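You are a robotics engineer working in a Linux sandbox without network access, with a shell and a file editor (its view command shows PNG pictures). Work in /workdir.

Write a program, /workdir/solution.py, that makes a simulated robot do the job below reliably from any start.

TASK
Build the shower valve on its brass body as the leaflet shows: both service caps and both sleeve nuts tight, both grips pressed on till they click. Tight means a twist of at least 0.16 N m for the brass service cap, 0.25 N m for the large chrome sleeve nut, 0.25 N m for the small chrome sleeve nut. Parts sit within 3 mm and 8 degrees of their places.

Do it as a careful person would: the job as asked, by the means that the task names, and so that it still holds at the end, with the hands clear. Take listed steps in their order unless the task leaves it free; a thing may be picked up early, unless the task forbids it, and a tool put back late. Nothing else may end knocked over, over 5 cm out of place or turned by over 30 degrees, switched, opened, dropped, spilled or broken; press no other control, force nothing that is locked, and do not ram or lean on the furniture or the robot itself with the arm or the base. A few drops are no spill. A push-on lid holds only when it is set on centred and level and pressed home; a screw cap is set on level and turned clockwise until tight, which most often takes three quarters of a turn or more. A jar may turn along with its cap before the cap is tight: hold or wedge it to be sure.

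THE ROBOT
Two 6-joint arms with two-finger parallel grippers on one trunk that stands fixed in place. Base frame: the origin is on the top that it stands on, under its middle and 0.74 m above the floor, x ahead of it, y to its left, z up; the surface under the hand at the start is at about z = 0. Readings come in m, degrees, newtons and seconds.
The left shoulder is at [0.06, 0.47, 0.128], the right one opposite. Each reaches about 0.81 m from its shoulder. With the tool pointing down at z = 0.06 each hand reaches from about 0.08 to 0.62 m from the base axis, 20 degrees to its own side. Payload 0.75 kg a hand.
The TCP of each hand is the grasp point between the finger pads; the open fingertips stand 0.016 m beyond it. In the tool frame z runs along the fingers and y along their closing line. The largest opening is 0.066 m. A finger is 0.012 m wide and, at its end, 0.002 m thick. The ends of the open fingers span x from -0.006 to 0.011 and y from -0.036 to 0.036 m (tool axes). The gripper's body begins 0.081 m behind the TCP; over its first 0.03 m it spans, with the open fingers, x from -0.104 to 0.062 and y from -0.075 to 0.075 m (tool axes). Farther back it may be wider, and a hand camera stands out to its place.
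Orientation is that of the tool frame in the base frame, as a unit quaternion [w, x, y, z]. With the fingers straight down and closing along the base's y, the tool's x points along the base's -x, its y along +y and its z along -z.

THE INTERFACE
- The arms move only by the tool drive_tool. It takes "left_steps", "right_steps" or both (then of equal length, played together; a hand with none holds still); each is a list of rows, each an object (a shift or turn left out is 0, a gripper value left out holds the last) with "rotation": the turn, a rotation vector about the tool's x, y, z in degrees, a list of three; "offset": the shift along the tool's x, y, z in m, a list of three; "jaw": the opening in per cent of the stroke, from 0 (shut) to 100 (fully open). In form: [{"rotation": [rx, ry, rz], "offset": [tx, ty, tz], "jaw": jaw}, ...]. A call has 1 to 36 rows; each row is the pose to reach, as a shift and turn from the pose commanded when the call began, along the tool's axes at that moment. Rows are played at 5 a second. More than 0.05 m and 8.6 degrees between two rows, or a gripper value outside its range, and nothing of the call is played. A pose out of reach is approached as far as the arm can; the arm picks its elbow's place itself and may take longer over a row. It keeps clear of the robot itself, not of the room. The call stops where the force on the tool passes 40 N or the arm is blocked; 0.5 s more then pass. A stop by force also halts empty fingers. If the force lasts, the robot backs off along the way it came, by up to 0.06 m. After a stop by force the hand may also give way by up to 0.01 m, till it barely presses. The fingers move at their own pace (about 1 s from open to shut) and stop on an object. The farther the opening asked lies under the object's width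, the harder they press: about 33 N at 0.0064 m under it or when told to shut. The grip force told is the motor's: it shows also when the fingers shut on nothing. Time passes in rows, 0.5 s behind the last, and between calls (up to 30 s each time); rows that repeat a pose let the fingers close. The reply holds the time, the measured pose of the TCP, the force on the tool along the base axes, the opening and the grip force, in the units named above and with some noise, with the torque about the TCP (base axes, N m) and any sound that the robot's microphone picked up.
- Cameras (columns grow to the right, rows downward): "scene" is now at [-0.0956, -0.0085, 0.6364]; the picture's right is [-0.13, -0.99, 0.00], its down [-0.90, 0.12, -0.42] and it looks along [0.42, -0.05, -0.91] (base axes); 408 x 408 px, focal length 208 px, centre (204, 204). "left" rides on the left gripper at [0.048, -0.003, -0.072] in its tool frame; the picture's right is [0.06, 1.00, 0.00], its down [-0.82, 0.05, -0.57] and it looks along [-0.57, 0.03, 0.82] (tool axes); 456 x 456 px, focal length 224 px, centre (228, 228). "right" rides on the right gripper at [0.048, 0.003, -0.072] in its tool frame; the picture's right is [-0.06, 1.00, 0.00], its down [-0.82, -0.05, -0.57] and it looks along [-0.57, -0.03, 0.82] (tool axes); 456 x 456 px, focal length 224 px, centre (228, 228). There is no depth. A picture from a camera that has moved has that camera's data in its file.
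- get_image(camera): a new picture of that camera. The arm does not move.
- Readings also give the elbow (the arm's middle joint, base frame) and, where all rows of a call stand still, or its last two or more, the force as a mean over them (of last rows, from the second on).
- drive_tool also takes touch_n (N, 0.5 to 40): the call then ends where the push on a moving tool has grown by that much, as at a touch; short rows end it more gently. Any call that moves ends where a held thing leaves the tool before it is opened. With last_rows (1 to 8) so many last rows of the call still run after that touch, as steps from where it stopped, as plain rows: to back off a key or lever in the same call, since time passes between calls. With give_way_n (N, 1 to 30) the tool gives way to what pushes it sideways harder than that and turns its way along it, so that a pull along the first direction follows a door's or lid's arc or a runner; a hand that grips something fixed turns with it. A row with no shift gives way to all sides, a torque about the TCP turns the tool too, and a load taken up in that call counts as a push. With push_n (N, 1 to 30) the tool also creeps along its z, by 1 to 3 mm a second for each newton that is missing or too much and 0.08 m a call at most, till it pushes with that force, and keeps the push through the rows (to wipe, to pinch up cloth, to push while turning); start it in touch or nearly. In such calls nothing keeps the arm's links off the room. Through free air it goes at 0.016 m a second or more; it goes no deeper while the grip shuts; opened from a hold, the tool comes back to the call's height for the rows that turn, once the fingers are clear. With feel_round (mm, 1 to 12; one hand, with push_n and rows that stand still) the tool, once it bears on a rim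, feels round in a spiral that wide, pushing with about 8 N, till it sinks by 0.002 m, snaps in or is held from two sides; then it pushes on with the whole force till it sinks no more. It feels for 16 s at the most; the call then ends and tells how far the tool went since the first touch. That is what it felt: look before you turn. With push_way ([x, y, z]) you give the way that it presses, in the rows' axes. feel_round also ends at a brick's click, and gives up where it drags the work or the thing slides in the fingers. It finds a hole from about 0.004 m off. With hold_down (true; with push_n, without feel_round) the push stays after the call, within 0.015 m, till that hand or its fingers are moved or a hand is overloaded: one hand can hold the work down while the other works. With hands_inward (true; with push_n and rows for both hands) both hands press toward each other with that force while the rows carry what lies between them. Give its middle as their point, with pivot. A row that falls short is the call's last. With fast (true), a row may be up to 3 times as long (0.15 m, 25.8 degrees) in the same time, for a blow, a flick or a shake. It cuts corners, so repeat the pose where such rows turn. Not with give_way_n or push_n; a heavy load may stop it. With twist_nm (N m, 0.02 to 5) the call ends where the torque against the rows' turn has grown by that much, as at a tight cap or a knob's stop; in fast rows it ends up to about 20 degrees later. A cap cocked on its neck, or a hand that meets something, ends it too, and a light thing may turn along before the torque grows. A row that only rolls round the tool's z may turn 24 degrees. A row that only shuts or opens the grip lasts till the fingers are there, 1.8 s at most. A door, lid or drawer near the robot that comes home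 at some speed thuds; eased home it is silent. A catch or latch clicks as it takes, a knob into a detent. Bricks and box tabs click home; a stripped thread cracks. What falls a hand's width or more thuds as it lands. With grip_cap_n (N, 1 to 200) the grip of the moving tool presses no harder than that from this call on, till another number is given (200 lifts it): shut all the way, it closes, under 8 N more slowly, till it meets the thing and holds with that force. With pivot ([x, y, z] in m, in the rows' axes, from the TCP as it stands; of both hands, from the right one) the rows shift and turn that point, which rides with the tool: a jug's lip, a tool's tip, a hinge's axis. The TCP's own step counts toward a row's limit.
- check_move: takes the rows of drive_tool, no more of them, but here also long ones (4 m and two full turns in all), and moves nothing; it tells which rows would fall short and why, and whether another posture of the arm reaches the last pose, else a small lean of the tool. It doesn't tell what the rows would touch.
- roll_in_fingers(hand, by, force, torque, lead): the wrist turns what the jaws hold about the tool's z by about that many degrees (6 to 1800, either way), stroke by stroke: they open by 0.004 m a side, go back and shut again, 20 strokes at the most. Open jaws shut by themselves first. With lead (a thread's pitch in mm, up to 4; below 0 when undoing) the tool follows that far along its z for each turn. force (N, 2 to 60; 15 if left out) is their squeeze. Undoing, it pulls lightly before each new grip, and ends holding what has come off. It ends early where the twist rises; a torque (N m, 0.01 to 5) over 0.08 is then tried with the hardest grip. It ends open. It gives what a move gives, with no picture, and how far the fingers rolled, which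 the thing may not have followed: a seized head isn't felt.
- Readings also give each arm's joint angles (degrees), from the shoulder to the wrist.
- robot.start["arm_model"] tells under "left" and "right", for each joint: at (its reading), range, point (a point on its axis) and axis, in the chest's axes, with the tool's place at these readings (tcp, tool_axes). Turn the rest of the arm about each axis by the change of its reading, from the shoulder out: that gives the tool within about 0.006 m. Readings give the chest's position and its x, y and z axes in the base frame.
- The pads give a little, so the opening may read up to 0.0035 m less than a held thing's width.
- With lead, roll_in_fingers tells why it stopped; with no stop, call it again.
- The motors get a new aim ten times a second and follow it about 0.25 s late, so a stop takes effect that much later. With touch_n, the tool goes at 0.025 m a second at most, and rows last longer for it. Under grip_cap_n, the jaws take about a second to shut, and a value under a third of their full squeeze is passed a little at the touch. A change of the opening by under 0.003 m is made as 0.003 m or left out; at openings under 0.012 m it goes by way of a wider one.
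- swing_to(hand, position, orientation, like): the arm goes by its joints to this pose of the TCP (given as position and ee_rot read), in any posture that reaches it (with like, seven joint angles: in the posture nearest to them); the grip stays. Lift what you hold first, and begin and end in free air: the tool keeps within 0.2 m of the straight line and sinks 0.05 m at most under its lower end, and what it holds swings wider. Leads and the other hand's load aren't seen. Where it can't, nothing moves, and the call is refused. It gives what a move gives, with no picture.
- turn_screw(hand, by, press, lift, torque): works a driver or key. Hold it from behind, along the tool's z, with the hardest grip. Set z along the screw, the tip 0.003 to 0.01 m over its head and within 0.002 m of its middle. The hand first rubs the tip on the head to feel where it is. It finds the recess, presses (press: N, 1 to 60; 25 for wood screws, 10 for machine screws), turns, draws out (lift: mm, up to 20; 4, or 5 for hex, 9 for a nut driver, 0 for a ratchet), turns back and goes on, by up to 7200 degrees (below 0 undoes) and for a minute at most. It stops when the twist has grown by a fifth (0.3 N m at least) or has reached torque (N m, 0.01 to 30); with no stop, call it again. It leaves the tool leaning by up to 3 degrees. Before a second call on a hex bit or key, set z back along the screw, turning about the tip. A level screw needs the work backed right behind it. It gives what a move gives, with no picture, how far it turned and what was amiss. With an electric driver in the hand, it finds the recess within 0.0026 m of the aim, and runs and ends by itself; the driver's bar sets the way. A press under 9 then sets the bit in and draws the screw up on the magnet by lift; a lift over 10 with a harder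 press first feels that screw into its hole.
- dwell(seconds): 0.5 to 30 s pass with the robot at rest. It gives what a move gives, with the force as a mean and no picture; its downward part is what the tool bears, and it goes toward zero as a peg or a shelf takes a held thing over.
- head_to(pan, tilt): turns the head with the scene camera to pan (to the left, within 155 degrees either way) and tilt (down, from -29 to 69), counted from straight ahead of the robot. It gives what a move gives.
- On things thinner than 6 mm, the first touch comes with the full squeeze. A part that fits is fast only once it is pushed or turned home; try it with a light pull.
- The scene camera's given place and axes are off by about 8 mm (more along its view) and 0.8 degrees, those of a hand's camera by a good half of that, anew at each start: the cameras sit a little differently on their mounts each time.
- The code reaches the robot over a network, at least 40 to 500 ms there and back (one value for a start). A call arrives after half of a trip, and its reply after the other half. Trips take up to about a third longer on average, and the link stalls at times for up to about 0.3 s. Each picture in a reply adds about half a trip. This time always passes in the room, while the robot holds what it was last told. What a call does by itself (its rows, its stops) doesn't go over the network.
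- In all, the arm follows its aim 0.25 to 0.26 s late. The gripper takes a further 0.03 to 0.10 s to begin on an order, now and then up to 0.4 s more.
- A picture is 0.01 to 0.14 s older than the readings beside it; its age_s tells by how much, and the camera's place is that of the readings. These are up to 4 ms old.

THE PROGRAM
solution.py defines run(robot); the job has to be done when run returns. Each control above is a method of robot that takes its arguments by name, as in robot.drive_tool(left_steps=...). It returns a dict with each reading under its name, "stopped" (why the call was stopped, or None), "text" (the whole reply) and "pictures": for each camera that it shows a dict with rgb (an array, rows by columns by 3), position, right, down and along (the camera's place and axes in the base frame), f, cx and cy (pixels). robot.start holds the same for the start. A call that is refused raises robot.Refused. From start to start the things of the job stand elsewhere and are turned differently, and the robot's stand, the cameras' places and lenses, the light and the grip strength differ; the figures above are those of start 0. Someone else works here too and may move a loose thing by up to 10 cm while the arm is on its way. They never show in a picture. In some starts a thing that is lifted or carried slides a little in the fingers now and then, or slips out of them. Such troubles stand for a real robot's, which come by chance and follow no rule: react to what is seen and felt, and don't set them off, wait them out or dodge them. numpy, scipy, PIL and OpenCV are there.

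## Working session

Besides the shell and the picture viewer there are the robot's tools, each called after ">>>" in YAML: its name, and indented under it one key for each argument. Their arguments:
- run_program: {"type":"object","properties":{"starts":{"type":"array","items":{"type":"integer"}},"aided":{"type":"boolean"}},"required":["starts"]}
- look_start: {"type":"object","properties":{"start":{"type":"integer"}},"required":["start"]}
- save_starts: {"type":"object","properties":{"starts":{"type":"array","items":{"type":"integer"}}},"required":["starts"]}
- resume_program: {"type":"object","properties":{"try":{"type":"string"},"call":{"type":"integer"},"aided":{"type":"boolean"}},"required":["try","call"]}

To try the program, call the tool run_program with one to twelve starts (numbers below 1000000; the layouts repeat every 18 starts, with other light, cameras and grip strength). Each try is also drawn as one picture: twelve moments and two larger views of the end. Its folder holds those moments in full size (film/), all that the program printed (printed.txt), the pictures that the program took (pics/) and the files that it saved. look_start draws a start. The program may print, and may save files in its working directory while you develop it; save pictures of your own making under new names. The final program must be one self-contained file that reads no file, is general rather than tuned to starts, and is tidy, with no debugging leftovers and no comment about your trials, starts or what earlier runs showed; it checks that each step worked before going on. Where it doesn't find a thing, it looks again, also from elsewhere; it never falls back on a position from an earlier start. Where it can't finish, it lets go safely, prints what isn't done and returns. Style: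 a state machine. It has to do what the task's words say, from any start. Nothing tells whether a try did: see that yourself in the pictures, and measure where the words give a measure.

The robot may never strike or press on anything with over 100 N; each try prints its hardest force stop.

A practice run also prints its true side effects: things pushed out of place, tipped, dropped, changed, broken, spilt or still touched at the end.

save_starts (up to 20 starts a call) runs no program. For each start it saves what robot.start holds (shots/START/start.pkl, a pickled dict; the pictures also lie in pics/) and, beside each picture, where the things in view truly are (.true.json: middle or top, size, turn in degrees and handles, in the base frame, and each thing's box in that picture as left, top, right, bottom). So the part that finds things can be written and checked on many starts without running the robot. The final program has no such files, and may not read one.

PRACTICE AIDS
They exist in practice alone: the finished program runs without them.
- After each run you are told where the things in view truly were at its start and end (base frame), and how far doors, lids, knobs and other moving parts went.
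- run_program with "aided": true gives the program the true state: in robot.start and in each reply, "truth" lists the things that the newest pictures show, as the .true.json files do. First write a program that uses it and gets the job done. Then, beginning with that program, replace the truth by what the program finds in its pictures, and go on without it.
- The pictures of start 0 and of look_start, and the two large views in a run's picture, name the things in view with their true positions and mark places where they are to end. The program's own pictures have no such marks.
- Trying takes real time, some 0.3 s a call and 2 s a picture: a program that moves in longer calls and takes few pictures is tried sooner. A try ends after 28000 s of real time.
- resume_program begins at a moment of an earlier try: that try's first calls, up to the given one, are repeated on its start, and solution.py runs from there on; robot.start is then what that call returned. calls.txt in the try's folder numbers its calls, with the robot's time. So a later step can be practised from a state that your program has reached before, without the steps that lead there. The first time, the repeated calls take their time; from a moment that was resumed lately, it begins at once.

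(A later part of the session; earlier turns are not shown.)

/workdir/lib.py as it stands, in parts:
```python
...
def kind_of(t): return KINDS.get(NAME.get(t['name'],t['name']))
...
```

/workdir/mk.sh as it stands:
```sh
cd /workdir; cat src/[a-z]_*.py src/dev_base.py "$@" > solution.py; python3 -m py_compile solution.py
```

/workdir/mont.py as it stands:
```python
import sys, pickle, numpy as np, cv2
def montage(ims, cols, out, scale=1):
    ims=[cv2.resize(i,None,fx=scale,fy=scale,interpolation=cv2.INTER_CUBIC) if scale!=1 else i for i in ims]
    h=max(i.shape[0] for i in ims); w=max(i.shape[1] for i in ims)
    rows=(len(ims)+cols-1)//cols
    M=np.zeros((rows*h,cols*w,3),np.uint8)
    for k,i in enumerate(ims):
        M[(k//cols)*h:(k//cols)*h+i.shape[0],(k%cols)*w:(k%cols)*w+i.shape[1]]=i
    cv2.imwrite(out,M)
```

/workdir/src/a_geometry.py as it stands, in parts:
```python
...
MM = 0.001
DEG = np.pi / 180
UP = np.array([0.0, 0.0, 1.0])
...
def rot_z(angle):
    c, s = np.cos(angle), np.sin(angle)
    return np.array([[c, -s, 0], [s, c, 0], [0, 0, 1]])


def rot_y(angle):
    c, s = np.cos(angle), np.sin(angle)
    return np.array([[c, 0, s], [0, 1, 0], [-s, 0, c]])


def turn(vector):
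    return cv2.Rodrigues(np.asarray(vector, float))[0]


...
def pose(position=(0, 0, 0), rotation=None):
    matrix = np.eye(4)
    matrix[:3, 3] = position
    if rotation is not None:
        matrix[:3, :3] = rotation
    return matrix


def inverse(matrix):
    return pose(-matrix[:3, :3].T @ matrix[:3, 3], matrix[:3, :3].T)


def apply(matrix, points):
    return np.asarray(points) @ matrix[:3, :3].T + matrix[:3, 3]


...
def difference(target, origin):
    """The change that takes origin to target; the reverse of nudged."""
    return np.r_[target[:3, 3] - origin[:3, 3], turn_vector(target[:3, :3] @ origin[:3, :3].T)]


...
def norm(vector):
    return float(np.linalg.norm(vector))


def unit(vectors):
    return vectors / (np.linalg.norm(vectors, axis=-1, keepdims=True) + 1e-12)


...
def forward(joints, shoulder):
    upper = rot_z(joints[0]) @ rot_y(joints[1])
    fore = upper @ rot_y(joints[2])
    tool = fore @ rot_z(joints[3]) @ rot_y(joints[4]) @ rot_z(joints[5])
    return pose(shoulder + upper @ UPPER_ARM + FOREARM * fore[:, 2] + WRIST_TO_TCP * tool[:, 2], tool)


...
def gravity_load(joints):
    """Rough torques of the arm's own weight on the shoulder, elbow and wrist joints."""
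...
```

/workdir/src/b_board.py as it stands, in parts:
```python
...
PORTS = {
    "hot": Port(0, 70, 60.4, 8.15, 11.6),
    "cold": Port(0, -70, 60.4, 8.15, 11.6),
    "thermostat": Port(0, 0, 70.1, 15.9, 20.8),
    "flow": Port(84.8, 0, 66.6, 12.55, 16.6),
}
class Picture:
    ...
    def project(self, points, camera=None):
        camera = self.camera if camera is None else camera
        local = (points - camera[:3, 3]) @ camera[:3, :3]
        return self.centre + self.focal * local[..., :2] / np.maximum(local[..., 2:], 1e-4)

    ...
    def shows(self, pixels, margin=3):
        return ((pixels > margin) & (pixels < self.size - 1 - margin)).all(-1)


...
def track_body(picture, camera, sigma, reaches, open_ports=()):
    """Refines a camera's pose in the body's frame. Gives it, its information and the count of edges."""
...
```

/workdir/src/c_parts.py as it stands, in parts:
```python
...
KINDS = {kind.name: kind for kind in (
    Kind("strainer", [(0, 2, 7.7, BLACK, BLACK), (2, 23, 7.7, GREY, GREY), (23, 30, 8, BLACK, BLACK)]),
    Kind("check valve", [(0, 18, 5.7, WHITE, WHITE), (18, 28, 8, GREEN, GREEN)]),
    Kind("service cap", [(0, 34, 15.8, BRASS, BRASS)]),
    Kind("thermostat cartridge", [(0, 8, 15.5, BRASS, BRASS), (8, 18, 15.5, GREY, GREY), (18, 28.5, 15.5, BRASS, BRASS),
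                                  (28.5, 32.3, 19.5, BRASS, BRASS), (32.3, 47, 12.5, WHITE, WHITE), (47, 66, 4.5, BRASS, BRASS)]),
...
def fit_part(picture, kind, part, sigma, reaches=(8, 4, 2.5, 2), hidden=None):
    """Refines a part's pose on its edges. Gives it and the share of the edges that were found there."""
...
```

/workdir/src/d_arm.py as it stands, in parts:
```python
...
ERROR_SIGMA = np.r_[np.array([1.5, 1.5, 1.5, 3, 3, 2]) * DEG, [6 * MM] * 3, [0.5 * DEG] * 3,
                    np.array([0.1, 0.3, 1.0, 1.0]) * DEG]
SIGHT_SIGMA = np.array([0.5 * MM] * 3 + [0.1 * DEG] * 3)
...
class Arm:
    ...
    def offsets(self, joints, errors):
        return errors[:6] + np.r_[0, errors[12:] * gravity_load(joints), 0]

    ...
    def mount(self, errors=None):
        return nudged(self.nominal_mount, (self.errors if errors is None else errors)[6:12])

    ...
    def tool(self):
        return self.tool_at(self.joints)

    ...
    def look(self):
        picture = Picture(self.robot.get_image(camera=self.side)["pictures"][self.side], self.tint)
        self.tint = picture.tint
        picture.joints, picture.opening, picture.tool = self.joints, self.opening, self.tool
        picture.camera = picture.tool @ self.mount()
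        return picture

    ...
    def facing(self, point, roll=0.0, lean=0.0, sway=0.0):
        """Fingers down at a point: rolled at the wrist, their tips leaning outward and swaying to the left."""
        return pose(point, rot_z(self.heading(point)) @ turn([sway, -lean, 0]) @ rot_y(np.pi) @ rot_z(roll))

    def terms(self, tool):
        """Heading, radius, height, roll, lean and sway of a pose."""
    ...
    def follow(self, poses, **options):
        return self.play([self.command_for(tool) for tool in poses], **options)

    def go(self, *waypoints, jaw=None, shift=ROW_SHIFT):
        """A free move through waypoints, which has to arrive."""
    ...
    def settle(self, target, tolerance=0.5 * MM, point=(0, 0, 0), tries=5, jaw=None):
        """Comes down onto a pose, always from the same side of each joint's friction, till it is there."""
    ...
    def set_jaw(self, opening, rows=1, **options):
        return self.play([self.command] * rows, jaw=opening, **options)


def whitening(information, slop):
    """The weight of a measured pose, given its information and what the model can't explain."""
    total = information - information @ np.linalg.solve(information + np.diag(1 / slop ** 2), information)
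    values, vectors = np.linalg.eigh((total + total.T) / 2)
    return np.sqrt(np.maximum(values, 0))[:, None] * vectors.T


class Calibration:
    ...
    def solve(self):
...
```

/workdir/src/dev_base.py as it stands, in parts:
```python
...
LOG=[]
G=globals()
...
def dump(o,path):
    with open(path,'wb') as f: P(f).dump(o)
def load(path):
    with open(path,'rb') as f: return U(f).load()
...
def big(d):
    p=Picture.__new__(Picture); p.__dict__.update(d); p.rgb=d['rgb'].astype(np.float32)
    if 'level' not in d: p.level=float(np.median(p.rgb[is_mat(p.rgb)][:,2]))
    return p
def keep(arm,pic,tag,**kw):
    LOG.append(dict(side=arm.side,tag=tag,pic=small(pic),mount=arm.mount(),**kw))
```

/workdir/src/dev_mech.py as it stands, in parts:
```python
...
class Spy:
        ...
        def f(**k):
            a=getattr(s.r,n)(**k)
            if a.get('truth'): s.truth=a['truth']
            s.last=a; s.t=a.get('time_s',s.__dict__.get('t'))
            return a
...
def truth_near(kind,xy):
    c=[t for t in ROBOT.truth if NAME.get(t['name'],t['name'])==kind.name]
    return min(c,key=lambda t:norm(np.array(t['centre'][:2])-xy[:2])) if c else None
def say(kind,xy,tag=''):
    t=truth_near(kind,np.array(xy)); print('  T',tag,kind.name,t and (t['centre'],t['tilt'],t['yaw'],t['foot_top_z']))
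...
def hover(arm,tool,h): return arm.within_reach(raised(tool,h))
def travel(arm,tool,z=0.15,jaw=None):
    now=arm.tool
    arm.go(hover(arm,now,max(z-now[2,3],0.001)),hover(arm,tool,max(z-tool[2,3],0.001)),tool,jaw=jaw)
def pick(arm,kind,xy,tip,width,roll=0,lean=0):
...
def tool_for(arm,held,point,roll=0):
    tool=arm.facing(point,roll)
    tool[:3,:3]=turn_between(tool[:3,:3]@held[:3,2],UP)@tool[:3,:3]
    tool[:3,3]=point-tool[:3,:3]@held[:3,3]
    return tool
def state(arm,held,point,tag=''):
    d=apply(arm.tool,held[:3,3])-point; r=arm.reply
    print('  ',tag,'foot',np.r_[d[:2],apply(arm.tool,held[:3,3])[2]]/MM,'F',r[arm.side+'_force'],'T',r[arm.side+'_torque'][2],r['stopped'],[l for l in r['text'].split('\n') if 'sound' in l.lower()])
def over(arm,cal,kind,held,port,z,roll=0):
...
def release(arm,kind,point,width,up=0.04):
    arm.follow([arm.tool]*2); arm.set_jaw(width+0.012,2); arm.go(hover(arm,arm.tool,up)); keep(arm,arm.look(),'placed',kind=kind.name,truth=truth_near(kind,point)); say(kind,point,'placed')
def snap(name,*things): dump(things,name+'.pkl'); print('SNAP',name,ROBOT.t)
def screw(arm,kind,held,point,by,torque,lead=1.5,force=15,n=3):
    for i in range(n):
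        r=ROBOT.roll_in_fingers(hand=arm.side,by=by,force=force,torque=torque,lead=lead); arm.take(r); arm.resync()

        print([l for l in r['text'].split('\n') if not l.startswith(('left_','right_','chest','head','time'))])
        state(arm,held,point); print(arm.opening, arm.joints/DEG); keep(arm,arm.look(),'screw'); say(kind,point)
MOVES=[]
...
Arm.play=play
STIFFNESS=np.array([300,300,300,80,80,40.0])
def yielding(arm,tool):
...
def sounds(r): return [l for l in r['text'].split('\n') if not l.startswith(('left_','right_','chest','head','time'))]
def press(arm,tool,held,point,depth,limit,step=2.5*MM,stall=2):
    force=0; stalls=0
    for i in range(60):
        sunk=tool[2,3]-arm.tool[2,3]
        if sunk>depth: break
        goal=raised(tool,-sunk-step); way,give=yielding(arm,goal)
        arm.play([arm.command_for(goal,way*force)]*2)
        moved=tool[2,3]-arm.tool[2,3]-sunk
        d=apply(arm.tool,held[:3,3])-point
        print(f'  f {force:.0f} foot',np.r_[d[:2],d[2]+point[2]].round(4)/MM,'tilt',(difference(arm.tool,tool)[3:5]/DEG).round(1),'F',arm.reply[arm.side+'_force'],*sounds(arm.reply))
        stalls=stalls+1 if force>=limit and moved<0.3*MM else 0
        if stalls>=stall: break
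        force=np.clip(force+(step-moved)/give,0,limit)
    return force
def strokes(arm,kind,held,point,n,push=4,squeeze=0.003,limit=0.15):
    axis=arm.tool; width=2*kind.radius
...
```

```bash
cd /workdir && head -c -1900 runs/013_start0/printed.txt
```

```text
thermostat cartridge seen [-7.85 -2.71  3.15] 0.82
 miss [-0.01 -0.8  -1.42] opening 0.0248 33.0
 held [ 2.43  0.   49.08] [-0.82 -0.51  0.89  0.73 -1.64  0.01] 0.57
  T  thermostat cartridge ([0.402, -0.23, 0.077], 2, -110.0, [0.043, 0.111])
 over miss [ 0.21 -0.29 -1.7 ] board 104 [-0.23 -0.28  0.29  0.2   0.04  0.04]
  T  thermostat cartridge ([0.255, 0.0, 0.107], 0, -78.0, [0.074, 0.14])
  f 0 foot [-0.4 -0.5 72.2] tilt [-0.2  0.3] F [1.0, 3.3, 2.0] right joints allow a turn about the tool's z of: [170.0, -170.0]
  f 0 foot [-0.  -0.1 70.5] tilt [-0.   0.3] F [1.6, 2.3, 2.4] right joints allow a turn about the tool's z of: [170.0, -170.0]
  f 1 foot [-0.1  0.  69.7] tilt [-0.1  0.3] F [3.0, 7.1, 9.6] right joints allow a turn about the tool's z of: [170.0, -170.0]
  f 2 foot [-0.   0.2 67.9] tilt [0.2 0.1] F [3.6, 8.8, 10.5] right joints allow a turn about the tool's z of: [170.0, -170.0]
  f 3 foot [ 0.1  0.2 67.7] tilt [0.2 0.1] F [3.4, 6.5, 11.0] right joints allow a turn about the tool's z of: [170.0, -170.0]
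  f 5 foot [ 0.1  0.2 67.7] tilt [0.2 0.1] F [1.7, 3.8, 9.5] right joints allow a turn about the tool's z of: [170.0, -170.0]
  f 7 foot [ 0.2  0.  66. ] tilt [0.2 0. ] F [-2.3, -7.4, 6.6] right joints allow a turn about the tool's z of: [170.0, -170.0]
  f 8 foot [ 0.3  0.  65.1] tilt [0.2 0. ] F [2.3, 4.9, 11.8] right joints allow a turn about the tool's z of: [170.0, -170.0]
  f 9 foot [ 0.3 -0.1 64.7] tilt [0.2 0. ] F [2.9, 7.2, 15.8] right joints allow a turn about the tool's z of: [170.0, -170.0]
  f 11 foot [-0.1 -0.1 64.7] tilt [ 0.2 -0.2] F [-2.4, -9.4, 12.0] right joints allow a turn about the tool's z of: [170.0, -170.0]
  f 13 foot [ 0.  -0.1 64.4] tilt [ 0.2 -0.2] F [1.6, 4.4, 18.0] right joints allow a turn about the tool's z of: [170.0, -170.0]
  f 15 foot [ 0.1 -0.1 62.6] tilt [ 0.1 -0. ] F [1.1, 3.4, 17.6] right joints allow a turn about the tool's z of: [170.0, -170.0]
  f 15 foot [ 0.1 -0.2 60.9] tilt [ 0.1 -0. ] F [1.8, 5.2, 18.6] right joints allow a turn about the tool's z of: [170.0, -170.0]
  f 16 foot [ 0.1 -0.1 58.7] tilt [-0.1  0. ] F [1.1, 3.3, 17.8] right joints allow a turn about the tool's z of: [170.0, -170.0]
  f 16 foot [ 0.1 -0.2 55.9] tilt [-0.1  0. ] F [2.9, 5.0, 19.3] right joints allow a turn about the tool's z of: [170.0, -170.0]
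  f 16 foot [ 0.3  0.2 53.6] tilt [-0.1 -0. ] F [1.5, 4.2, 18.4] right joints allow a turn about the tool's z of: [170.0, -170.0]
  f 16 foot [ 0.4 -0.1 50.6] tilt [-0.  -0.1] F [3.3, 6.7, 18.3] right joints allow a turn about the tool's z of: [170.0, -170.0]
  f 16 foot [ 0.3 -0.5 48.9] tilt [-0.  -0.1] F [3.0, 5.6, 17.9] right joints allow a turn about the tool's z of: [170.0, -170.0]
  f 16 foot [ 0.5 -0.4 46.6] tilt [ 0.1 -0.1] F [1.4, 5.8, 18.8] right joints allow a turn about the tool's z of: [170.0, -170.0]
  f 17 foot [ 0.6 -0.2 44.4] tilt [ 0.1 -0.1] F [1.9, 5.3, 18.3] right joints allow a turn about the tool's z of: [170.0, -170.0]
  f 17 foot [ 0.6 -0.2 43.5] tilt [ 0.1 -0.1] F [2.5, 6.1, 22.5] right joints allow a turn about the tool's z of: [170.0, -170.0]
  f 18 foot [ 0.6 -0.2 43.5] tilt [ 0.1 -0.1] F [1.8, 3.3, 21.5] right joints allow a turn about the tool's z of: [170.0, -170.0]
  f 20 foot [ 0.8 -0.3 42.3] tilt [ 0.1 -0.2] F [1.3, 3.7, 25.4] right joints allow a turn about the tool's z of: [170.0, -170.0]
  f 22 foot [ 0.8 -0.3 42.3] tilt [ 0.1 -0.2] F [-0.3, 1.7, 25.8] right joints allow a turn about the tool's z of: [170.0, -170.0]
  f 24 foot [ 0.8 -0.3 42.3] tilt [ 0.1 -0.2] F [-1.3, -3.4, 27.3] right joints allow a turn about the tool's z of: [170.0, -170.0]
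  f 26 foot [ 0.8 -0.4 42.2] tilt [ 0.1 -0.2] F [2.4, 7.2, 33.0] right joints allow a turn about the tool's z of: [170.0, -170.0]
  f 28 foot [ 0.6 -0.3 42.3] tilt [ 0.2 -0. ] F [0.0, 0.4, 31.5] right joints allow a turn about the tool's z of: [170.0, -170.0]
  f 28 foot [ 0.6 -0.3 42.3] tilt [ 0.2 -0. ] F [-0.5, 0.5, 30.9] right joints allow a turn about the tool's z of: [170.0, -170.0]
  f 28 foot [ 0.7 -0.3 42.3] tilt [ 0.2 -0. ] F [-0.3, 0.5, 31.4] right joints allow a turn about the tool's z of: [170.0, -170.0]
  T placed thermostat cartridge ([0.255, 0.0, 0.076], 0, -78.0, [0.043, 0.109])
SNAP s6 503.1
flow cartridge seen [-11.27   1.98   1.12] 0.9
 miss [-0.37  0.32 -0.01] opening 0.0185 33.5
 held [ 2.51  0.   47.  ] [-0.46  0.01  1.14 -0.14 -0.04 -0.  ] 0.65
  T  flow cartridge ([0.272, -0.471, 0.083], 2, 129.0, [0.053, 0.112])
 over miss [-0.39  0.86  0.14] board 75 [-0.28  0.02 -0.23  0.07  0.05  0.07]
  T  flow cartridge ([0.339, 0.0, 0.103], 1, -172.0, [0.074, 0.133])
  f 0 foot [-0.3  0.8 73.4] tilt [ 0.4 -0.1] F [7.2, 12.8, 0.4] right joints allow a turn about the tool's z of: [170.0, -170.0]
  f 2 foot [-0.5  0.7 71.3] tilt [ 0.2 -0. ] F [9.5, 17.4, 1.5] right joints allow a turn about the tool's z of: [170.0, -170.0]
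  f 2 foot [-1.2  0.4 70.3] tilt [0.3 0.1] F [7.6, 15.5, 1.7] right joints allow a turn about the tool's z of: [170.0, -170.0]
  f 3 foot [-1.3  0.6 67.7] tilt [0.3 0.1] F [7.9, 15.9, 2.3] right joints allow a turn about the tool's z of: [170.0, -170.0]
  f 3 foot [-1.2  0.5 65.7] tilt [0.3 0.1] F [8.5, 16.0, 3.2] right joints allow a turn about the tool's z of: [170.0, -170.0]
  f 4 foot [ 0.   0.2 64.4] tilt [0.3 0. ] F [-1.6, -4.1, -5.8] right joints allow a turn about the tool's z of: [170.0, -170.0]
  f 5 foot [ 0.   0.1 64.5] tilt [0.4 0. ] F [8.1, 13.1, 2.2] right joints allow a turn about the tool's z of: [170.0, -170.0]
  f 7 foot [-0.1  0.1 64.5] tilt [0.3 0. ] F [2.9, 5.1, 0.3] right joints allow a turn about the tool's z of: [170.0, -170.0]
  f 9 foot [-0.1  0.  64.4] tilt [0.4 0. ] F [8.2, 13.5, 9.1] right joints allow a turn about the tool's z of: [170.0, -170.0]
  f 10 foot [ 0.1 -0.  64.4] tilt [ 0.3 -0.1] F [7.0, 13.4, 8.1] right joints allow a turn about the tool's z of: [170.0, -170.0]
  f 12 foot [ 0.2 -0.  64.4] tilt [ 0.3 -0.1] F [5.5, 10.3, 8.4] right joints allow a turn about the tool's z of: [170.0, -170.0]
  f 14 foot [ 0.2 -0.  64.4] tilt [ 0.3 -0.1] F [7.7, 13.8, 11.5] right joints allow a turn about the tool's z of: [170.0, -170.0]
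  f 16 foot [ 0.2 -0.2 64.1] tilt [ 0.3 -0.1] F [-2.2, -5.9, 3.5] right joints allow a turn about the tool's z of: [170.0, -170.0]
  f 18 foot [ 0.  -0.6 62.4] tilt [ 0.3 -0.1] F [2.9, 3.5, 9.2] right joints allow a turn about the tool's z of: [170.0, -170.0]
  f 18 foot [ 0.2 -0.7 61.2] tilt [ 0.3 -0.1] F [4.4, 8.2, 8.8] right joints allow a turn about the tool's z of: [170.0, -170.0]
  f 19 foot [ 0.2 -0.9 59.7] tilt [ 0.3 -0.1] F [5.8, 11.3, 14.2] right joints allow a turn about the tool's z of: [170.0, -170.0]
  f 20 foot [ 0.1 -0.9 59.6] tilt [0.4 0. ] F [2.9, 2.2, 12.6] right joints allow a turn about the tool's z of: [170.0, -170.0]
  f 22 foot [ 0.2 -0.6 57.5] tilt [0.3 0. ] F [6.0, 10.9, 16.1] right joints allow a turn about the tool's z of: [170.0, -170.0]
  f 22 foot [-0.  -0.4 56.1] tilt [0.4 0. ] F [5.8, 9.9, 15.2] right joints allow a turn about the tool's z of: [170.0, -170.0]
  f 23 foot [ 0.  -0.8 54.2] tilt [0.2 0.1] F [-2.5, -5.7, 10.4] right joints allow a turn about the tool's z of: [170.0, -170.0]
  f 23 foot [ 0.  -0.8 54.2] tilt [0.2 0.1] F [1.8, 2.0, 13.3] right joints allow a turn about the tool's z of: [170.0, -170.0]
  f 25 foot [ 0.5 -0.5 50.6] tilt [0.4 0. ] F [6.1, 10.6, 16.0] right joints allow a turn about the tool's z of: [170.0, -170.0]
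  f 24 foot [ 0.3 -0.5 49.5] tilt [0.3 0. ] F [5.6, 10.5, 17.9] right joints allow a turn about the tool's z of: [170.0, -170.0]
  f 26 foot [ 0.4 -0.6 49.4] tilt [ 0.3 -0.1] F [5.8, 10.2, 18.8] right joints allow a turn about the tool's z of: [170.0, -170.0]
  f 27 foot [ 0.2 -0.5 48.8] tilt [0.3 0. ] F [2.5, 5.3, 18.2] right joints allow a turn about the tool's z of: [170.0, -170.0]
  f 28 foot [ 0.3 -0.5 48.6] tilt [0.3 0. ] F [3.9, 7.0, 21.2] right joints allow a turn about the tool's z of: [170.0, -170.0]
  f 28 foot [ 0.3 -0.5 48.4] tilt [0.3 0. ] F [4.3, 6.8, 20.3] right joints allow a turn about the tool's z of: [170.0, -170.0]
  T placed flow cartridge ([0.339, -0.001, 0.079], 3, -173.0, [0.049, 0.109])
SNAP s7 566.5
large nut seen [-9.97  0.41 -2.2 ] 0.68
 miss [-0.83 -0.46  0.16] opening 0.0513 33.1
 held [-1.02  0.   21.16] [-0.11 -0.04 -0.91  0.74 -0.45  0.  ] 0.39
  T  large nut ([0.202, -0.362, 0.065], 1, -18.0, [0.053, 0.077])
 over miss [-0.27 -0.6  -2.74] board 105 [-0.23 -0.57  0.04  0.24  0.01 -0.03]
  T  large nut ([0.254, -0.002, 0.13], 1, 11.0, [0.118, 0.141])
  f 0 foot [ -0.    0.1 112.2] tilt [0.1 0.1] F [1.5, 3.5, 3.1] right joints allow a turn about the tool's z of: [170.0, -170.0]
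  f 1 foot [ -0.8   0.1 107. ] tilt [-0.2 -0.1] F [-2.1, -6.4, -1.1] right joints allow a turn about the tool's z of: [170.0, -170.0]
  f 0 foot [ -1.2   0.2 104.4] tilt [-0.1 -0.1] F [0.0, 1.4, 2.5] right joints allow a turn about the tool's z of: [170.0, -170.0]
  f 1 foot [ -1.    0.6 100.6] tilt [ 0.  -0.1] F [1.3, 1.9, 2.8] right joints allow a turn about the tool's z of: [170.0, -170.0]
  f 1 foot [-1.2 -0.1 94.6] tilt [-0.5  0.1] F [-1.8, -5.3, 0.3] right joints allow a turn about the tool's z of: [170.0, -170.0]
  f 0 foot [-1.   0.4 92.1] tilt [-0.4  0.1] F [0.5, 0.7, 2.6] right joints allow a turn about the tool's z of: [170.0, -170.0]
  f 1 foot [-0.8  0.7 88.3] tilt [-0.4  0.1] F [1.1, 2.3, 2.1] right joints allow a turn about the tool's z of: [170.0, -170.0]
  f 1 foot [-0.6  0.8 84. ] tilt [-0.3 -0.1] F [-0.2, 1.2, 3.0] right joints allow a turn about the tool's z of: [170.0, -170.0]
  f 1 foot [-0.6 -0.3 79.3] tilt [-0.5  0.1] F [0.4, -0.3, 2.0] right joints allow a turn about the tool's z of: [170.0, -170.0]
  f 1 foot [-0.6  1.3 76.5] tilt [-
```

```bash
cd /workdir && sed -i "s/'head','time'))\]/'head','time','right ','left '))]/" src/dev_mech.py && cat > t2.py <<'EOF'
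exec(open('lib.py').read())
G['ROBOT']=None
arms,cal,truth=load('runs/007_start0/state.pkl')
D=pickle.load(open('runs/007_start0/log.pkl','rb'))
true_body=pose([0.255,0,0.003])
obs={}
for e in D['log']:
    if e['tag']!='cal': continue
    p=big(e['pic']); p.camera=true_body@e['cam']
    for i,t in enumerate(truth):
        k=kind_of(t)
        if k is None or k.name=='strainer': continue
        p0=pose(np.array(t['centre'])*[1,1,0])
        if not p.shows(p.project(p0[:3,3]),20): continue
        part,share=fit_part(p,k,p0,[0.004]*3+[0.01*DEG]*3,(5,3,2))
        if share>0.6: obs.setdefault(i,[]).append((p.camera[:3,3],apply(part,[0,0,k.height*(0.6 if 'nut' not in k.name and 'grip' not in k.name else 1)]),k.height*(0.6 if 'nut' not in k.name and 'grip' not in k.name else 1)))
for i,o in obs.items():
    if len(o)<3: continue
    A=np.zeros((3,3)); b=np.zeros(3)
    for c,x,h in o:
        d=unit(x-c); P_=np.eye(3)-np.outer(d,d); A+=P_; b+=P_@c
    X=np.linalg.solve(A,b); res=[norm(np.cross(unit(x-c),X-c))/MM for c,x,h in o]
    print(truth[i]['name'],len(o),truth[i]['centre'][:2],(X-[*truth[i]['centre'][:2],h])/MM,'res',np.round(np.mean(res),2),'cond',np.round(np.linalg.eigvalsh(A)[0],2))
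EOF
python3 t2.py
```

```text
brass service cap 9 [0.428, 0.146] [-0.36  0.83  0.95] res 0.45 cond 1.03
small chrome sleeve nut 7 [0.447, 0.03] [-0.12 -0.03  1.39] res 0.31 cond 0.99
flow grip 3 [0.105, -0.172] [ 0.09 -0.76  2.1 ] res 0.47 cond 0.16
green check valve 6 [0.287, 0.17] [-0.35  0.04  2.98] res 0.16 cond 0.16
thermostat cartridge 3 [0.406, -0.228] [0.17 0.61 2.94] res 0.07 cond 0.06
red stop ring 7 [0.337, 0.196] [ 0.01 -0.64  3.01] res 0.27 cond 0.2
brass service cap 4 [0.442, 0.349] [-1.3  -2.25  0.49] res 0.6 cond 0.04
```

```bash
cd /workdir && cat > t2.py <<'EOF'
exec(open('lib.py').read())
G['ROBOT']=None
arms,cal,truth=load('runs/007_start0/state.pkl')
S=[];PT=[]
for r in ('007','008','010','013'):
    for e in pickle.load(open(f'runs/{r}_start0/log.pkl','rb'))['log']:
        p=big(e['pic']); i=int(e['side']=='right')
        if e['tag'] in('cal','over','placed','hand'):
            cam,info,n=track_body(p,e.get('cam',inverse(cal.body)@p.camera),[0.003]*3+[0.6*DEG]*3,(4,3,2),PORTS if e['tag']=='cal' else ())
            if n>80: S.append((i,p.joints,cam,whitening(info,SIGHT_SIGMA),e['tag']))
        if e['tag'] in('side','table'):
            t=e['truth']; k=kind_of(t); p0=pose(np.array(t['centre'])*[1,1,0])
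            part,share=fit_part(p,k,p0,[0.01,0.01,0.006,0.3*DEG,0.3*DEG,1e-3],(20,10,5,3,2))
            h=k.height*(0.6 if 'nut' not in k.name and 'grip' not in k.name else 1)
            PT.append((i,p.joints,apply(inverse(p.camera),apply(part,[0,0,h])),p0[:3,3]+h*UP,k.name))
pickle.dump((S,PT),open('v/obs0.pkl','wb'))
EOF
python3 t2.py; cat > t3.py <<'EOF'
exec(open('lib.py').read())
G['ROBOT']=None
arms,cal,truth=load('runs/007_start0/state.pkl')
S,PT=pickle.load(open('v/obs0.pkl','rb'))
def fit(extra,show=False):
    names=dict(gain=(6,0.01),base=(3,0.004),tilt=(2,0.5*DEG),links=(3,0.003),bz=(1,0.003),free=(3,0.01),play=(3,0.3*DEG))
    ex=np.concatenate([[names[n][1]]*names[n][0] for n in extra]+[[]])
    sig=np.r_[ERROR_SIGMA,ex,ERROR_SIGMA,ex]
    def parts(x):
        v=(x*sig).reshape(2,-1); out=[]
        for w in v:
            d={n:np.zeros(names[n][0]) for n in names}; k=16
            for n in extra: d[n]=w[k:k+names[n][0]]; k+=names[n][0]
            out.append((w[:16],d))
        return out
    def cam(i,q,e,d):
        a=arms[i]; j=q+a.offsets(q,e)+d['gain']*q
        g=gravity_load(q); j=j+np.r_[0,0,0,d['play'][0]*np.tanh(g[2]/0.05),d['play'][1]*np.tanh(g[3]/0.05),0]
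        T=forward(j,np.zeros(3)); up=rot_z(j[0])@rot_y(j[1])
        T[:3,3]+=up@np.array([d['links'][0],0,d['links'][1]])+(up@rot_y(j[2]))[:,2]*d['links'][2]
        return pose(a.shoulder+d['base'],turn(np.r_[d['tilt'],0]))@T@a.mount(e)
    def res(x,detail=False):
        P_=parts(x); f=P_[0][1]['free']; B=inverse(pose([0.255+f[0],f[1],P_[0][1]['bz'][0]],rot_z(f[2]*3))); r=[x]
        for i,q,c,w,tag in S:
            dd=difference(B@cam(i,q,*P_[i]),c); r.append(w@dd)
            if detail: print(i,tag,dd/np.r_[[MM]*3,[DEG]*3],round(norm(r[-1]),1))
        for i,q,seen,true,name in PT:
            m=apply(inverse(cam(i,q,*P_[i])),true); lat=(m[:2]/m[2]-seen[:2]/seen[2])*m[2]
            r.append(lat/0.0006)
            if detail: print(i,name,lat/MM,'depth ratio',round(norm(seen)/norm(m),3))
        return np.concatenate(r)
    s=least_squares(res,np.zeros(len(sig)),max_nfev=12)
    print(extra,'cost',round(2*s.cost,1))
    if show:
        for e,d in parts(s.x): print(e/np.r_[[DEG]*6,[MM]*3,[DEG]*7],{n:d[n]*1000 for n in extra})
        res(s.x,True)
for ex in ([],['bz'],['gain'],['base'],['tilt'],['links'],['play'],['free']): fit(ex)
fit([],True)
EOF
python3 t3.py
```

```text
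[] cost 773.0
['bz'] cost 772.0
['gain'] cost 722.1
['base'] cost 280.6
['tilt'] cost 662.3
['links'] cost 687.8
['play'] cost 764.8
['free'] cost 556.4
[] cost 773.0
[-0.85 -0.26  0.61  1.42 -1.34 -1.55  2.55 -1.63  2.23  0.16  0.23 -0.09  0.01 -0.08  0.9   0.16] {}
[-2.41 -0.21 -1.97  4.22  3.56 -1.74 -1.12 -6.7   1.35 -0.9   0.22 -0.07  0.    0.33 -0.45  0.03] {}
0 cal [-1.14 -0.3   0.53  0.02 -0.09 -0.08] 2.3
0 cal [-0.83 -0.66 -0.45 -0.02 -0.12 -0.04] 2.1
0 cal [ 0.08  0.3  -0.   -0.09 -0.03 -0.01] 0.9
0 cal [ 0.45 -1.01  0.7   0.18  0.06 -0.03] 2.2
0 cal [-0.83 -0.28  0.04  0.01 -0.1  -0.06] 1.5
0 cal [ 0.2   0.35  0.01  0.01  0.17 -0.13] 2.0
0 cal [ 0.65  0.1  -0.25 -0.07  0.11  0.01] 1.4
1 cal [-2.23  0.25  0.47  0.2  -0.04  0.04] 4.2
1 cal [-1.07  0.02 -0.56  0.11 -0.29  0.1 ] 3.1
1 cal [-1.54  0.05 -0.1   0.13 -0.5  -0.2 ] 5.2
1 cal [-0.11 -1.5   0.24  0.65  0.04  0.  ] 5.4
1 cal [ 0.22  0.87 -0.13 -0.06  0.19 -0.07] 2.3
1 cal [-0.76  2.64 -0.08 -0.69 -0.17 -0.35] 7.4
1 cal [-4.08  2.49  0.66 -0.8  -0.75 -0.65] 10.8
1 hand [-1.82  1.17  1.43 -0.62 -0.69 -0.58] 7.6
1 hand [-1.93  1.31  1.69 -0.74 -0.74 -0.56] 8.5
0 over [0.29 0.33 0.22 0.   0.03 0.06] 0.9
0 placed [ 0.27  0.06 -0.13 -0.02  0.06  0.08] 0.9
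0 over [ 0.05 -0.17 -0.13  0.07 -0.07 -0.01] 0.8
0 placed [ 0.21 -0.05 -0.25  0.01  0.02  0.08] 1.0
0 over [0.22 0.17 0.01 0.01 0.01 0.02] 0.5
1 over [ 0.66  1.26 -0.39  0.08  0.11 -0.04] 2.9
1 placed [ 0.23  1.36 -0.19 -0.04  0.04  0.01] 2.3
1 placed [ 0.4  -1.96 -0.05  0.29 -0.04  0.08] 2.0
1 over [ 0.62  1.37 -0.36  0.06  0.08 -0.1 ] 3.0
1 placed [ 0.25  1.41 -0.28 -0.06  0.07 -0.06] 2.5
1 placed [ 0.59 -1.33 -0.02  0.14  0.12 -0.  ] 1.7
1 over [ 0.49  1.64 -0.14  0.01  0.1  -0.03] 3.0
0 check valve [-1.38  0.25] depth ratio 1.028
0 stop ring [-0.19  0.96] depth ratio 1.008
0 service cap [-0.2   0.25] depth ratio 1.02
0 service cap [ 0.98 -0.59] depth ratio 1.048
1 thermostat cartridge [ 1.67 -2.36] depth ratio 0.993
1 flow cartridge [-0.15 -0.4 ] depth ratio 0.958
1 large nut [2.22 1.73] depth ratio 0.963
1 temperature grip [ 0.14 -1.97] depth ratio 0.987
1 flow grip [ 0.41 -3.87] depth ratio 1.088
0 strainer [0.05 1.07] depth ratio 1.025
0 check valve [-0.6 -0.4] depth ratio 1.031
0 service cap [ 0.18 -1.  ] depth ratio 1.028
1 thermostat cartridge [0.38 1.92] depth ratio 0.964
1 flow cartridge [0.07 3.79] depth ratio 0.963
1 thermostat cartridge [0.11 2.1 ] depth ratio 0.961
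1 flow cartridge [-0.15  3.95] depth ratio 0.964
1 large nut [-4.91  0.69] depth ratio 0.996
```

```bash
cd /workdir && sed -i 's/base=(3,0.004)/base=(3,0.008)/; s/^for ex in .*/for ex in (["bz"],["gain"],["tilt"],["links"],["play"],["free"]): fit(["base"]+ex)/; s/^fit(\[\],True)/fit(["base"],True)/' t3.py && python3 t3.py
```

```text
['base', 'bz'] cost 269.4
['base', 'gain'] cost 272.1
['base', 'tilt'] cost 93.5
['base', 'links'] cost 273.4
['base', 'play'] cost 274.1
['base', 'free'] cost 224.4
['base'] cost 276.3
[-0.47 -0.33  0.08  1.42 -1.22 -1.19  2.53 -1.38  2.26  0.17  0.25 -0.07  0.01  0.05  0.7   0.02] {'base': array([-2.98, -1.47, -0.78])}
[-1.45 -0.22 -0.37  4.13  3.22 -0.87 -0.96 -5.64 -0.65 -0.83  0.3  -0.02 -0.03  0.04  0.03 -1.04] {'base': array([ 8.25, -3.31, -1.05])}
0 cal [-1.26 -0.19  0.45  0.05 -0.14 -0.07] 2.4
0 cal [-0.69 -0.45 -0.43  0.01 -0.09 -0.01] 1.6
0 cal [-0.13  0.51 -0.08 -0.11 -0.05 -0.01] 1.2
0 cal [ 0.45 -0.32  0.63  0.09  0.07 -0.05] 1.5
0 cal [-0.58 -0.24  0.01  0.02 -0.09 -0.05] 1.2
0 cal [ 0.19 -0.13  0.05  0.09  0.09 -0.09] 1.4
0 cal [-0.49 -0.42 -0.53 -0.   -0.12  0.11] 1.4
1 cal [-1.87 -0.21 -0.08  0.12 -0.04  0.05] 3.1
1 cal [-1.42  0.25 -0.74  0.16 -0.28  0.19] 3.9
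1 cal [-0.7   0.09 -0.19  0.18 -0.42 -0.15] 4.2
1 cal [-0.08 -0.28  0.64  0.26  0.03 -0.  ] 2.6
1 cal [-0.43  0.02  0.04 -0.11  0.01 -0.03] 1.3
1 cal [-0.74  0.15 -0.61 -0.33 -0.2  -0.19] 3.8
1 cal [-1.47  0.29 -1.14 -0.35 -0.43 -0.42] 5.9
1 hand [-0.29 -0.36 -0.18 -0.06 -0.38 -0.29] 3.7
1 hand [-0.4  -0.23  0.07 -0.19 -0.43 -0.27] 4.2
0 over [ 0.21  0.12  0.24 -0.02  0.04  0.07] 0.8
0 placed [ 0.19 -0.14 -0.09 -0.05  0.08  0.09] 1.1
0 over [-0.03 -0.35 -0.11  0.05 -0.06 -0.  ] 0.7
0 placed [ 0.12 -0.23 -0.22 -0.01  0.04  0.08] 1.0
0 over [ 0.14 -0.01  0.02 -0.01  0.02  0.02] 0.3
1 over [-0.33  0.36 -0.44 -0.05  0.01  0.  ] 1.2
1 placed [-0.73  0.56 -0.26 -0.14 -0.05  0.05] 1.8
1 placed [-0.4  -0.93  0.14  0.23 -0.11  0.12] 1.6
1 over [-0.39  0.45 -0.42 -0.07 -0.02 -0.05] 1.3
1 placed [-0.73  0.59 -0.32 -0.21 -0.05 -0.01] 2.1
1 placed [-0.18 -0.19  0.23  0.03  0.03  0.03] 0.8
1 over [-0.43  0.73 -0.23 -0.12 -0.    0.02] 1.4
0 check valve [-0.67 -0.23] depth ratio 1.029
0 stop ring [0.13 0.56] depth ratio 1.007
0 service cap [-0.46  0.36] depth ratio 1.015
0 service cap [ 0.51 -0.16] depth ratio 1.037
1 thermostat cartridge [ 1.71 -1.78] depth ratio 1.009
1 flow cartridge [-0.6 -1.6] depth ratio 1.004
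1 large nut [1.64 0.09] depth ratio 1.012
1 temperature grip [ 1.35 -1.14] depth ratio 1.014
1 flow grip [3.24 1.38] depth ratio 1.05
0 strainer [-0.34  0.25] depth ratio 1.028
0 check valve [-0.21 -0.03] depth ratio 1.029
0 service cap [-0.27 -0.  ] depth ratio 1.025
1 thermostat cartridge [ 0.01 -0.26] depth ratio 0.975
1 flow cartridge [-1.13 -0.23] depth ratio 0.987
1 thermostat cartridge [-0.26 -0.08] depth ratio 0.972
1 flow cartridge [-1.3  -0.11] depth ratio 0.989
1 large nut [-0.94  0.88] depth ratio 1.014
```

```bash
cd /workdir && sed -i 's/tilt=(2,0.5\*DEG)/tilt=(2,1*DEG)/; s/^for ex in .*/for ex in (["bz"],["gain"],["links"],["play"],["free"]): fit(["base","tilt"]+ex)/; s/^fit(\["base"\],True)/fit(["base","tilt"],True)/' t3.py && python3 t3.py | cut -c1-200
```

```text
['base', 'tilt', 'bz'] cost 89.0
['base', 'tilt', 'gain'] cost 84.7
['base', 'tilt', 'links'] cost 87.2
['base', 'tilt', 'play'] cost 90.0
['base', 'tilt', 'free'] cost 89.2
['base', 'tilt'] cost 90.5
[-0.55 -0.45 -0.17  1.62 -1.25 -1.28  2.52 -1.41  2.05  0.16  0.24 -0.07  0.    0.11  0.47 -0.14] {'base': array([-3.12, -1.15, -0.49]), 'tilt': array([2.52, 5.58])}
[-1.01 -0.75 -0.38  3.41  3.33 -0.48 -1.02 -5.42 -0.02 -0.67  0.24  0.   -0.01  0.03 -0.07 -0.85] {'base': array([ 9.5 , -3.49, -0.57]), 'tilt': array([ 0.95, 17.06])}
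0 cal [-0.81 -0.06  0.44  0.04 -0.11 -0.04] 1.7
0 cal [-0.38 -0.34 -0.15 -0.02 -0.08  0.04] 1.1
0 cal [ 0.04  0.59 -0.07 -0.1  -0.01 -0.  ] 1.2
0 cal [ 0.53 -0.31  0.44  0.13  0.09  0.  ] 1.5
0 cal [-0.53 -0.09  0.   -0.   -0.07 -0.01] 0.9
0 cal [ 0.34 -0.04  0.2   0.02  0.14 -0.12] 1.7
0 cal [-0.14 -0.28 -0.4  -0.02 -0.05  0.07] 0.9
1 cal [-0.13 -0.81 -0.05  0.09  0.06 -0.  ] 1.4
1 cal [-0.16 -0.03  0.32  0.15 -0.14  0.06] 1.9
1 cal [ 0.05  0.07  0.1   0.05 -0.12 -0.08] 1.4
1 cal [ 0.34  0.13 -0.21  0.02  0.13 -0.09] 1.5
1 cal [-0.1  -0.17 -0.09  0.03  0.11 -0.08] 1.3
1 cal [ 0.06 -0.17  0.17  0.02  0.08 -0.04] 0.8
1 cal [ 0.41 -0.28 -0.58 -0.17 -0.13 -0.25] 3.4
1 hand [ 0.97 -0.39  0.06  0.06 -0.03 -0.05] 1.9
1 hand [ 0.85 -0.26  0.31 -0.06 -0.09 -0.02] 2.0
0 over [ 0.23  0.14  0.29 -0.02  0.06  0.03] 0.6
0 placed [ 0.2  -0.13 -0.05 -0.05  0.09  0.04] 0.9
0 over [ 0.01 -0.33 -0.07  0.04 -0.04 -0.04] 0.8
0 placed [ 0.17 -0.2  -0.18 -0.01  0.05  0.05] 0.8
0 over [ 0.18  0.02  0.06 -0.01  0.03 -0.01] 0.3
1 over [-0.31  0.45  0.07 -0.    0.05  0.08] 1.3
1 placed [-0.52  0.58  0.25 -0.1  -0.02  0.1 ] 1.7
1 placed [-0.28 -0.46 -0.55  0.14 -0.03  0.07] 1.1
1 over [-0.4   0.57  0.09 -0.02  0.01  0.04] 1.3
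1 placed [-0.7   0.69  0.16 -0.17 -0.03  0.07] 2.0
1 placed [-0.11  0.3  -0.5  -0.07  0.09 -0.03] 1.5
1 over [-0.24  0.75  0.29 -0.07  0.03  0.09] 1.5
0 check valve [-0.24 -0.35] depth ratio 1.029
0 stop ring [-0.19  0.41] depth ratio 1.007
0 service cap [-0.19  0.69] depth ratio 1.017
0 service cap [ 0.36 -0.05] depth ratio 1.039
1 thermostat cartridge [0.09 0.2 ] depth ratio 1.024
1 flow cartridge [-0.13 -0.39] depth ratio 1.015
1 large nut [-0.32  0.15] depth ratio 1.01
1 temperature grip [0.49 0.42] depth ratio 1.027
1 flow grip [ 1.47 -0.62] depth ratio 1.048
0 strainer [0.13 0.06] depth ratio 1.024
0 check valve [-0.2 -0. ] depth ratio 1.03
0 service cap [-0.4   0.35] depth ratio 1.028
1 thermostat cartridge [0.14 0.25] depth ratio 0.993
1 flow cartridge [ 0.3  -0.17] depth ratio 1.001
1 thermostat cartridge [-0.11  0.44] depth ratio 0.99
1 flow cartridge [ 0.16 -0.02] depth ratio 1.002
1 large nut [-0.04  0.81] depth ratio 1.021
```

```bash
cd /workdir
tail -1 runs/013_start0/calls.txt; cat > src/dev_run.py <<'EOF'
def run(robot):
    G['ROBOT']=Spy(robot)
    (L,R),cal,held,tool,point=load('/workdir/runs/013_start0/s9.pkl')
    k=KINDS['large nut']
    R.set_jaw(0.064,2); z=R.tool[2,3]+0.006
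    at=lambda roll:R.facing(np.r_[point[:2],z],roll*DEG)
    R.go(at(0)); R.settle(at(0)); R.set_jaw(0,3)
    for a in (0,1,2,3,4,5,6,8,10,12,14,17,20,24,28,32,40,48,56):
        R.follow([at(a)]*3); r=R.reply
        ROBOT.get_image(camera='right'); t=truth_near(k,point)
        print(a,round(R.terms(R.tool)[3]/DEG,1),r['right_torque'][2],t and t['yaw'],*sounds(r))
EOF
sh mk.sh src/dev_mech.py src/dev_run.py
```

```text
266 694.3 s get_image
```

>>> resume_program:
  try: "runs/013_start0"
  call: 266
  aided: true

```text
start 0: the program ran to its end; ended at 742 s after 46 calls; force stops 0; side effects: sv heat nut is still touched; picture: runs/014_start0/film.png
truly, at the start (base frame, m): mesh strainer middle [0.458, -0.046, 0.015], turned 143.0 degrees; mesh strainer middle [0.175, -0.043, 0.015], turned -142.0 degrees; green check valve middle [0.287, 0.17, 0.014], turned 65.0 degrees; thermostat cartridge middle [0.406, -0.228, 0.033], turned -110.0 degrees; flow cartridge middle [0.276, -0.472, 0.029], turned 129.0 degrees; red stop ring middle [0.337, 0.196, 0.005], turned -92.0 degrees; brass service cap middle [0.428, 0.146, 0.017], turned -79.0 degrees; brass service cap middle [0.442, 0.349, 0.017], turned -107.0 degrees; large chrome sleeve nut middle [0.208, -0.358, 0.011], turned -17.0 degrees; temperature grip middle [0.319, -0.369, 0.014], turned 153.0 degrees; small chrome sleeve nut middle [0.447, 0.03, 0.011], turned 177.0 degrees; flow grip middle [0.105, -0.172, 0.014], turned -29.0 degrees; check valve holder middle [0.22, 0.22, 0.007], turned -90.0 degrees; leaflet middle [0.599, 0.0, 0.133], turned -90.0 degrees
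truly, at the end (base frame, m): mesh strainer middle [0.458, -0.046, 0.015], turned 143.0 degrees; green check valve middle [0.169, -0.09, 0.014], turned 84.0 degrees; thermostat cartridge middle [0.255, 0.0, 0.076], turned -78.0 degrees; flow cartridge middle [0.339, -0.001, 0.079], turned -173.0 degrees; red stop ring middle [0.337, 0.196, 0.005], turned -92.0 degrees; brass service cap middle [0.255, 0.07, 0.069], turned -102.0 degrees; brass service cap middle [0.442, 0.349, 0.017], turned -107.0 degrees; large chrome sleeve nut middle [0.255, 0.0, 0.069], turned 3.0 degrees; temperature grip middle [0.319, -0.369, 0.014], turned 153.0 degrees; small chrome sleeve nut middle [0.447, 0.03, 0.011], turned 177.0 degrees; flow grip middle [0.105, -0.172, 0.014], turned -29.0 degrees; check valve holder middle [0.22, 0.22, 0.007], turned -90.0 degrees; leaflet middle [0.599, 0.0, 0.133], turned -90.0 degrees
0 0.0 0.02 6.0
1 0.0 0.23 6.0
2 0.0 0.32 6.0
3 0.3 0.45 6.0
4 0.7 0.5 6.0
5 1.7 0.49 6.0
6 2.6 0.51 6.0
8 4.9 0.45 6.0
10 7.4 0.39 6.0
12 11.7 0.08 6.0
14 13.4 0.04 6.0
17 16.0 0.15 6.0
20 17.3 0.45 6.0
24 19.8 0.67 5.0
28 23.4 0.77 4.0
32 27.4 0.78 3.0
40 35.7 0.78 3.0
48 44.9 0.53 3.0
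56 51.8 0.7 3.0
```

```bash
cd /workdir
python3 - <<'EOF'
s=open('/workdir/src/dev_mech.py').read()
s=s.replace("""        print(f'  f {force:.0f} foot',np.r_[d[:2],d[2]+point[2]].round(4)/MM,'tilt',(difference(arm.tool,tool)[3:5]/DEG).round(1),'F',arm.reply[arm.side+'_force'],*sounds(arm.reply))
""","""        print(f'{force:.0f}:{(d[2]+point[2])/MM:.1f}({arm.reply[arm.side+"_force"][2]:.0f})',*sounds(arm.reply),end=' ')
""").replace("    return force\n","    print(); return force\n").replace("[300,300,300,80,80,40.0]","[300,300,300,80,80,10.0]")
open('/workdir/src/dev_mech.py','w').write(s)
EOF
cat > src/dev_run.py <<'EOF'
def run(robot):
    G['ROBOT']=Spy(robot)
    (L,R),cal,held,tool,point=load('/workdir/runs/013_start0/s9.pkl')
    try:
        R.set_jaw(0.066,2); R.go(hover(R,R.tool,0.07))
        k=KINDS['flow cartridge']; point=apply(cal.body,PORTS['flow'].place)+0.049*UP
        held=pose([0,0,0.047],rot_y(np.pi)); tool=tool_for(R,held,point)
        travel(R,hover(R,tool,0.04),0.16,jaw=0.04); keep(R,R.look(),'look'); R.settle(tool); R.set_jaw(0,3); print(R.opening)
        press(R,tool,held,point,0.02,38); release(R,k,point,0.02,0.05)
        snap('s10',(L,R),cal)
        travel(R,R.facing(np.array([0.3,-0.45,0.2])))
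        G['GX']=0
        k=KINDS['small nut']; held=pick(L,k,(0.447,0.03),0.005,0.044,0,4*DEG)
        print(L.terms(L.tool)/DEG)
        tool,point=over(L,cal,k,held,'flow',0.108); press(L,tool,held,point,0.07,6,4*MM); say(k,point)
        strokes(L,k,held,point,6)
        L.set_jaw(0.066,2); L.go(hover(L,L.tool,0.07))
        snap('s11',(L,R),cal)
        G['GX']=0.003
        k=KINDS['stop ring']; held=pick(L,k,(0.337,0.196),0.0025,0.040)
        tool,point=over(L,cal,k,held,'thermostat',0.113); press(L,tool,held,point,0.07,25,3*MM); release(L,k,point,0.04,0.06)
        travel(L,L.facing(np.array([0.3,0.45,0.2])))
        snap('s12',(L,R),cal)
        k=KINDS['temperature grip']; held=pick(R,k,(0.319,-0.369),0.008,0.046)
        tool,point=over(R,cal,k,held,'thermostat',0.113); press(R,tool,held,point,0.07,34,3*MM); release(R,k,point,0.046,0.06)
        snap('s13',(L,R),cal)
        k=KINDS['flow grip']; held=pick(R,k,(0.105,-0.172),0.008,0.038)
        tool,point=over(R,cal,k,held,'flow',0.106); press(R,tool,held,point,0.07,34,3*MM); release(R,k,point,0.038,0.06)
        snap('s14',(L,R),cal)
    finally:
        pickle.dump(dict(log=LOG,body=cal.body,moves=MOVES),open('log.pkl','wb'))
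EOF
sh mk.sh src/dev_mech.py src/dev_run.py
```

```text
(no output)
```

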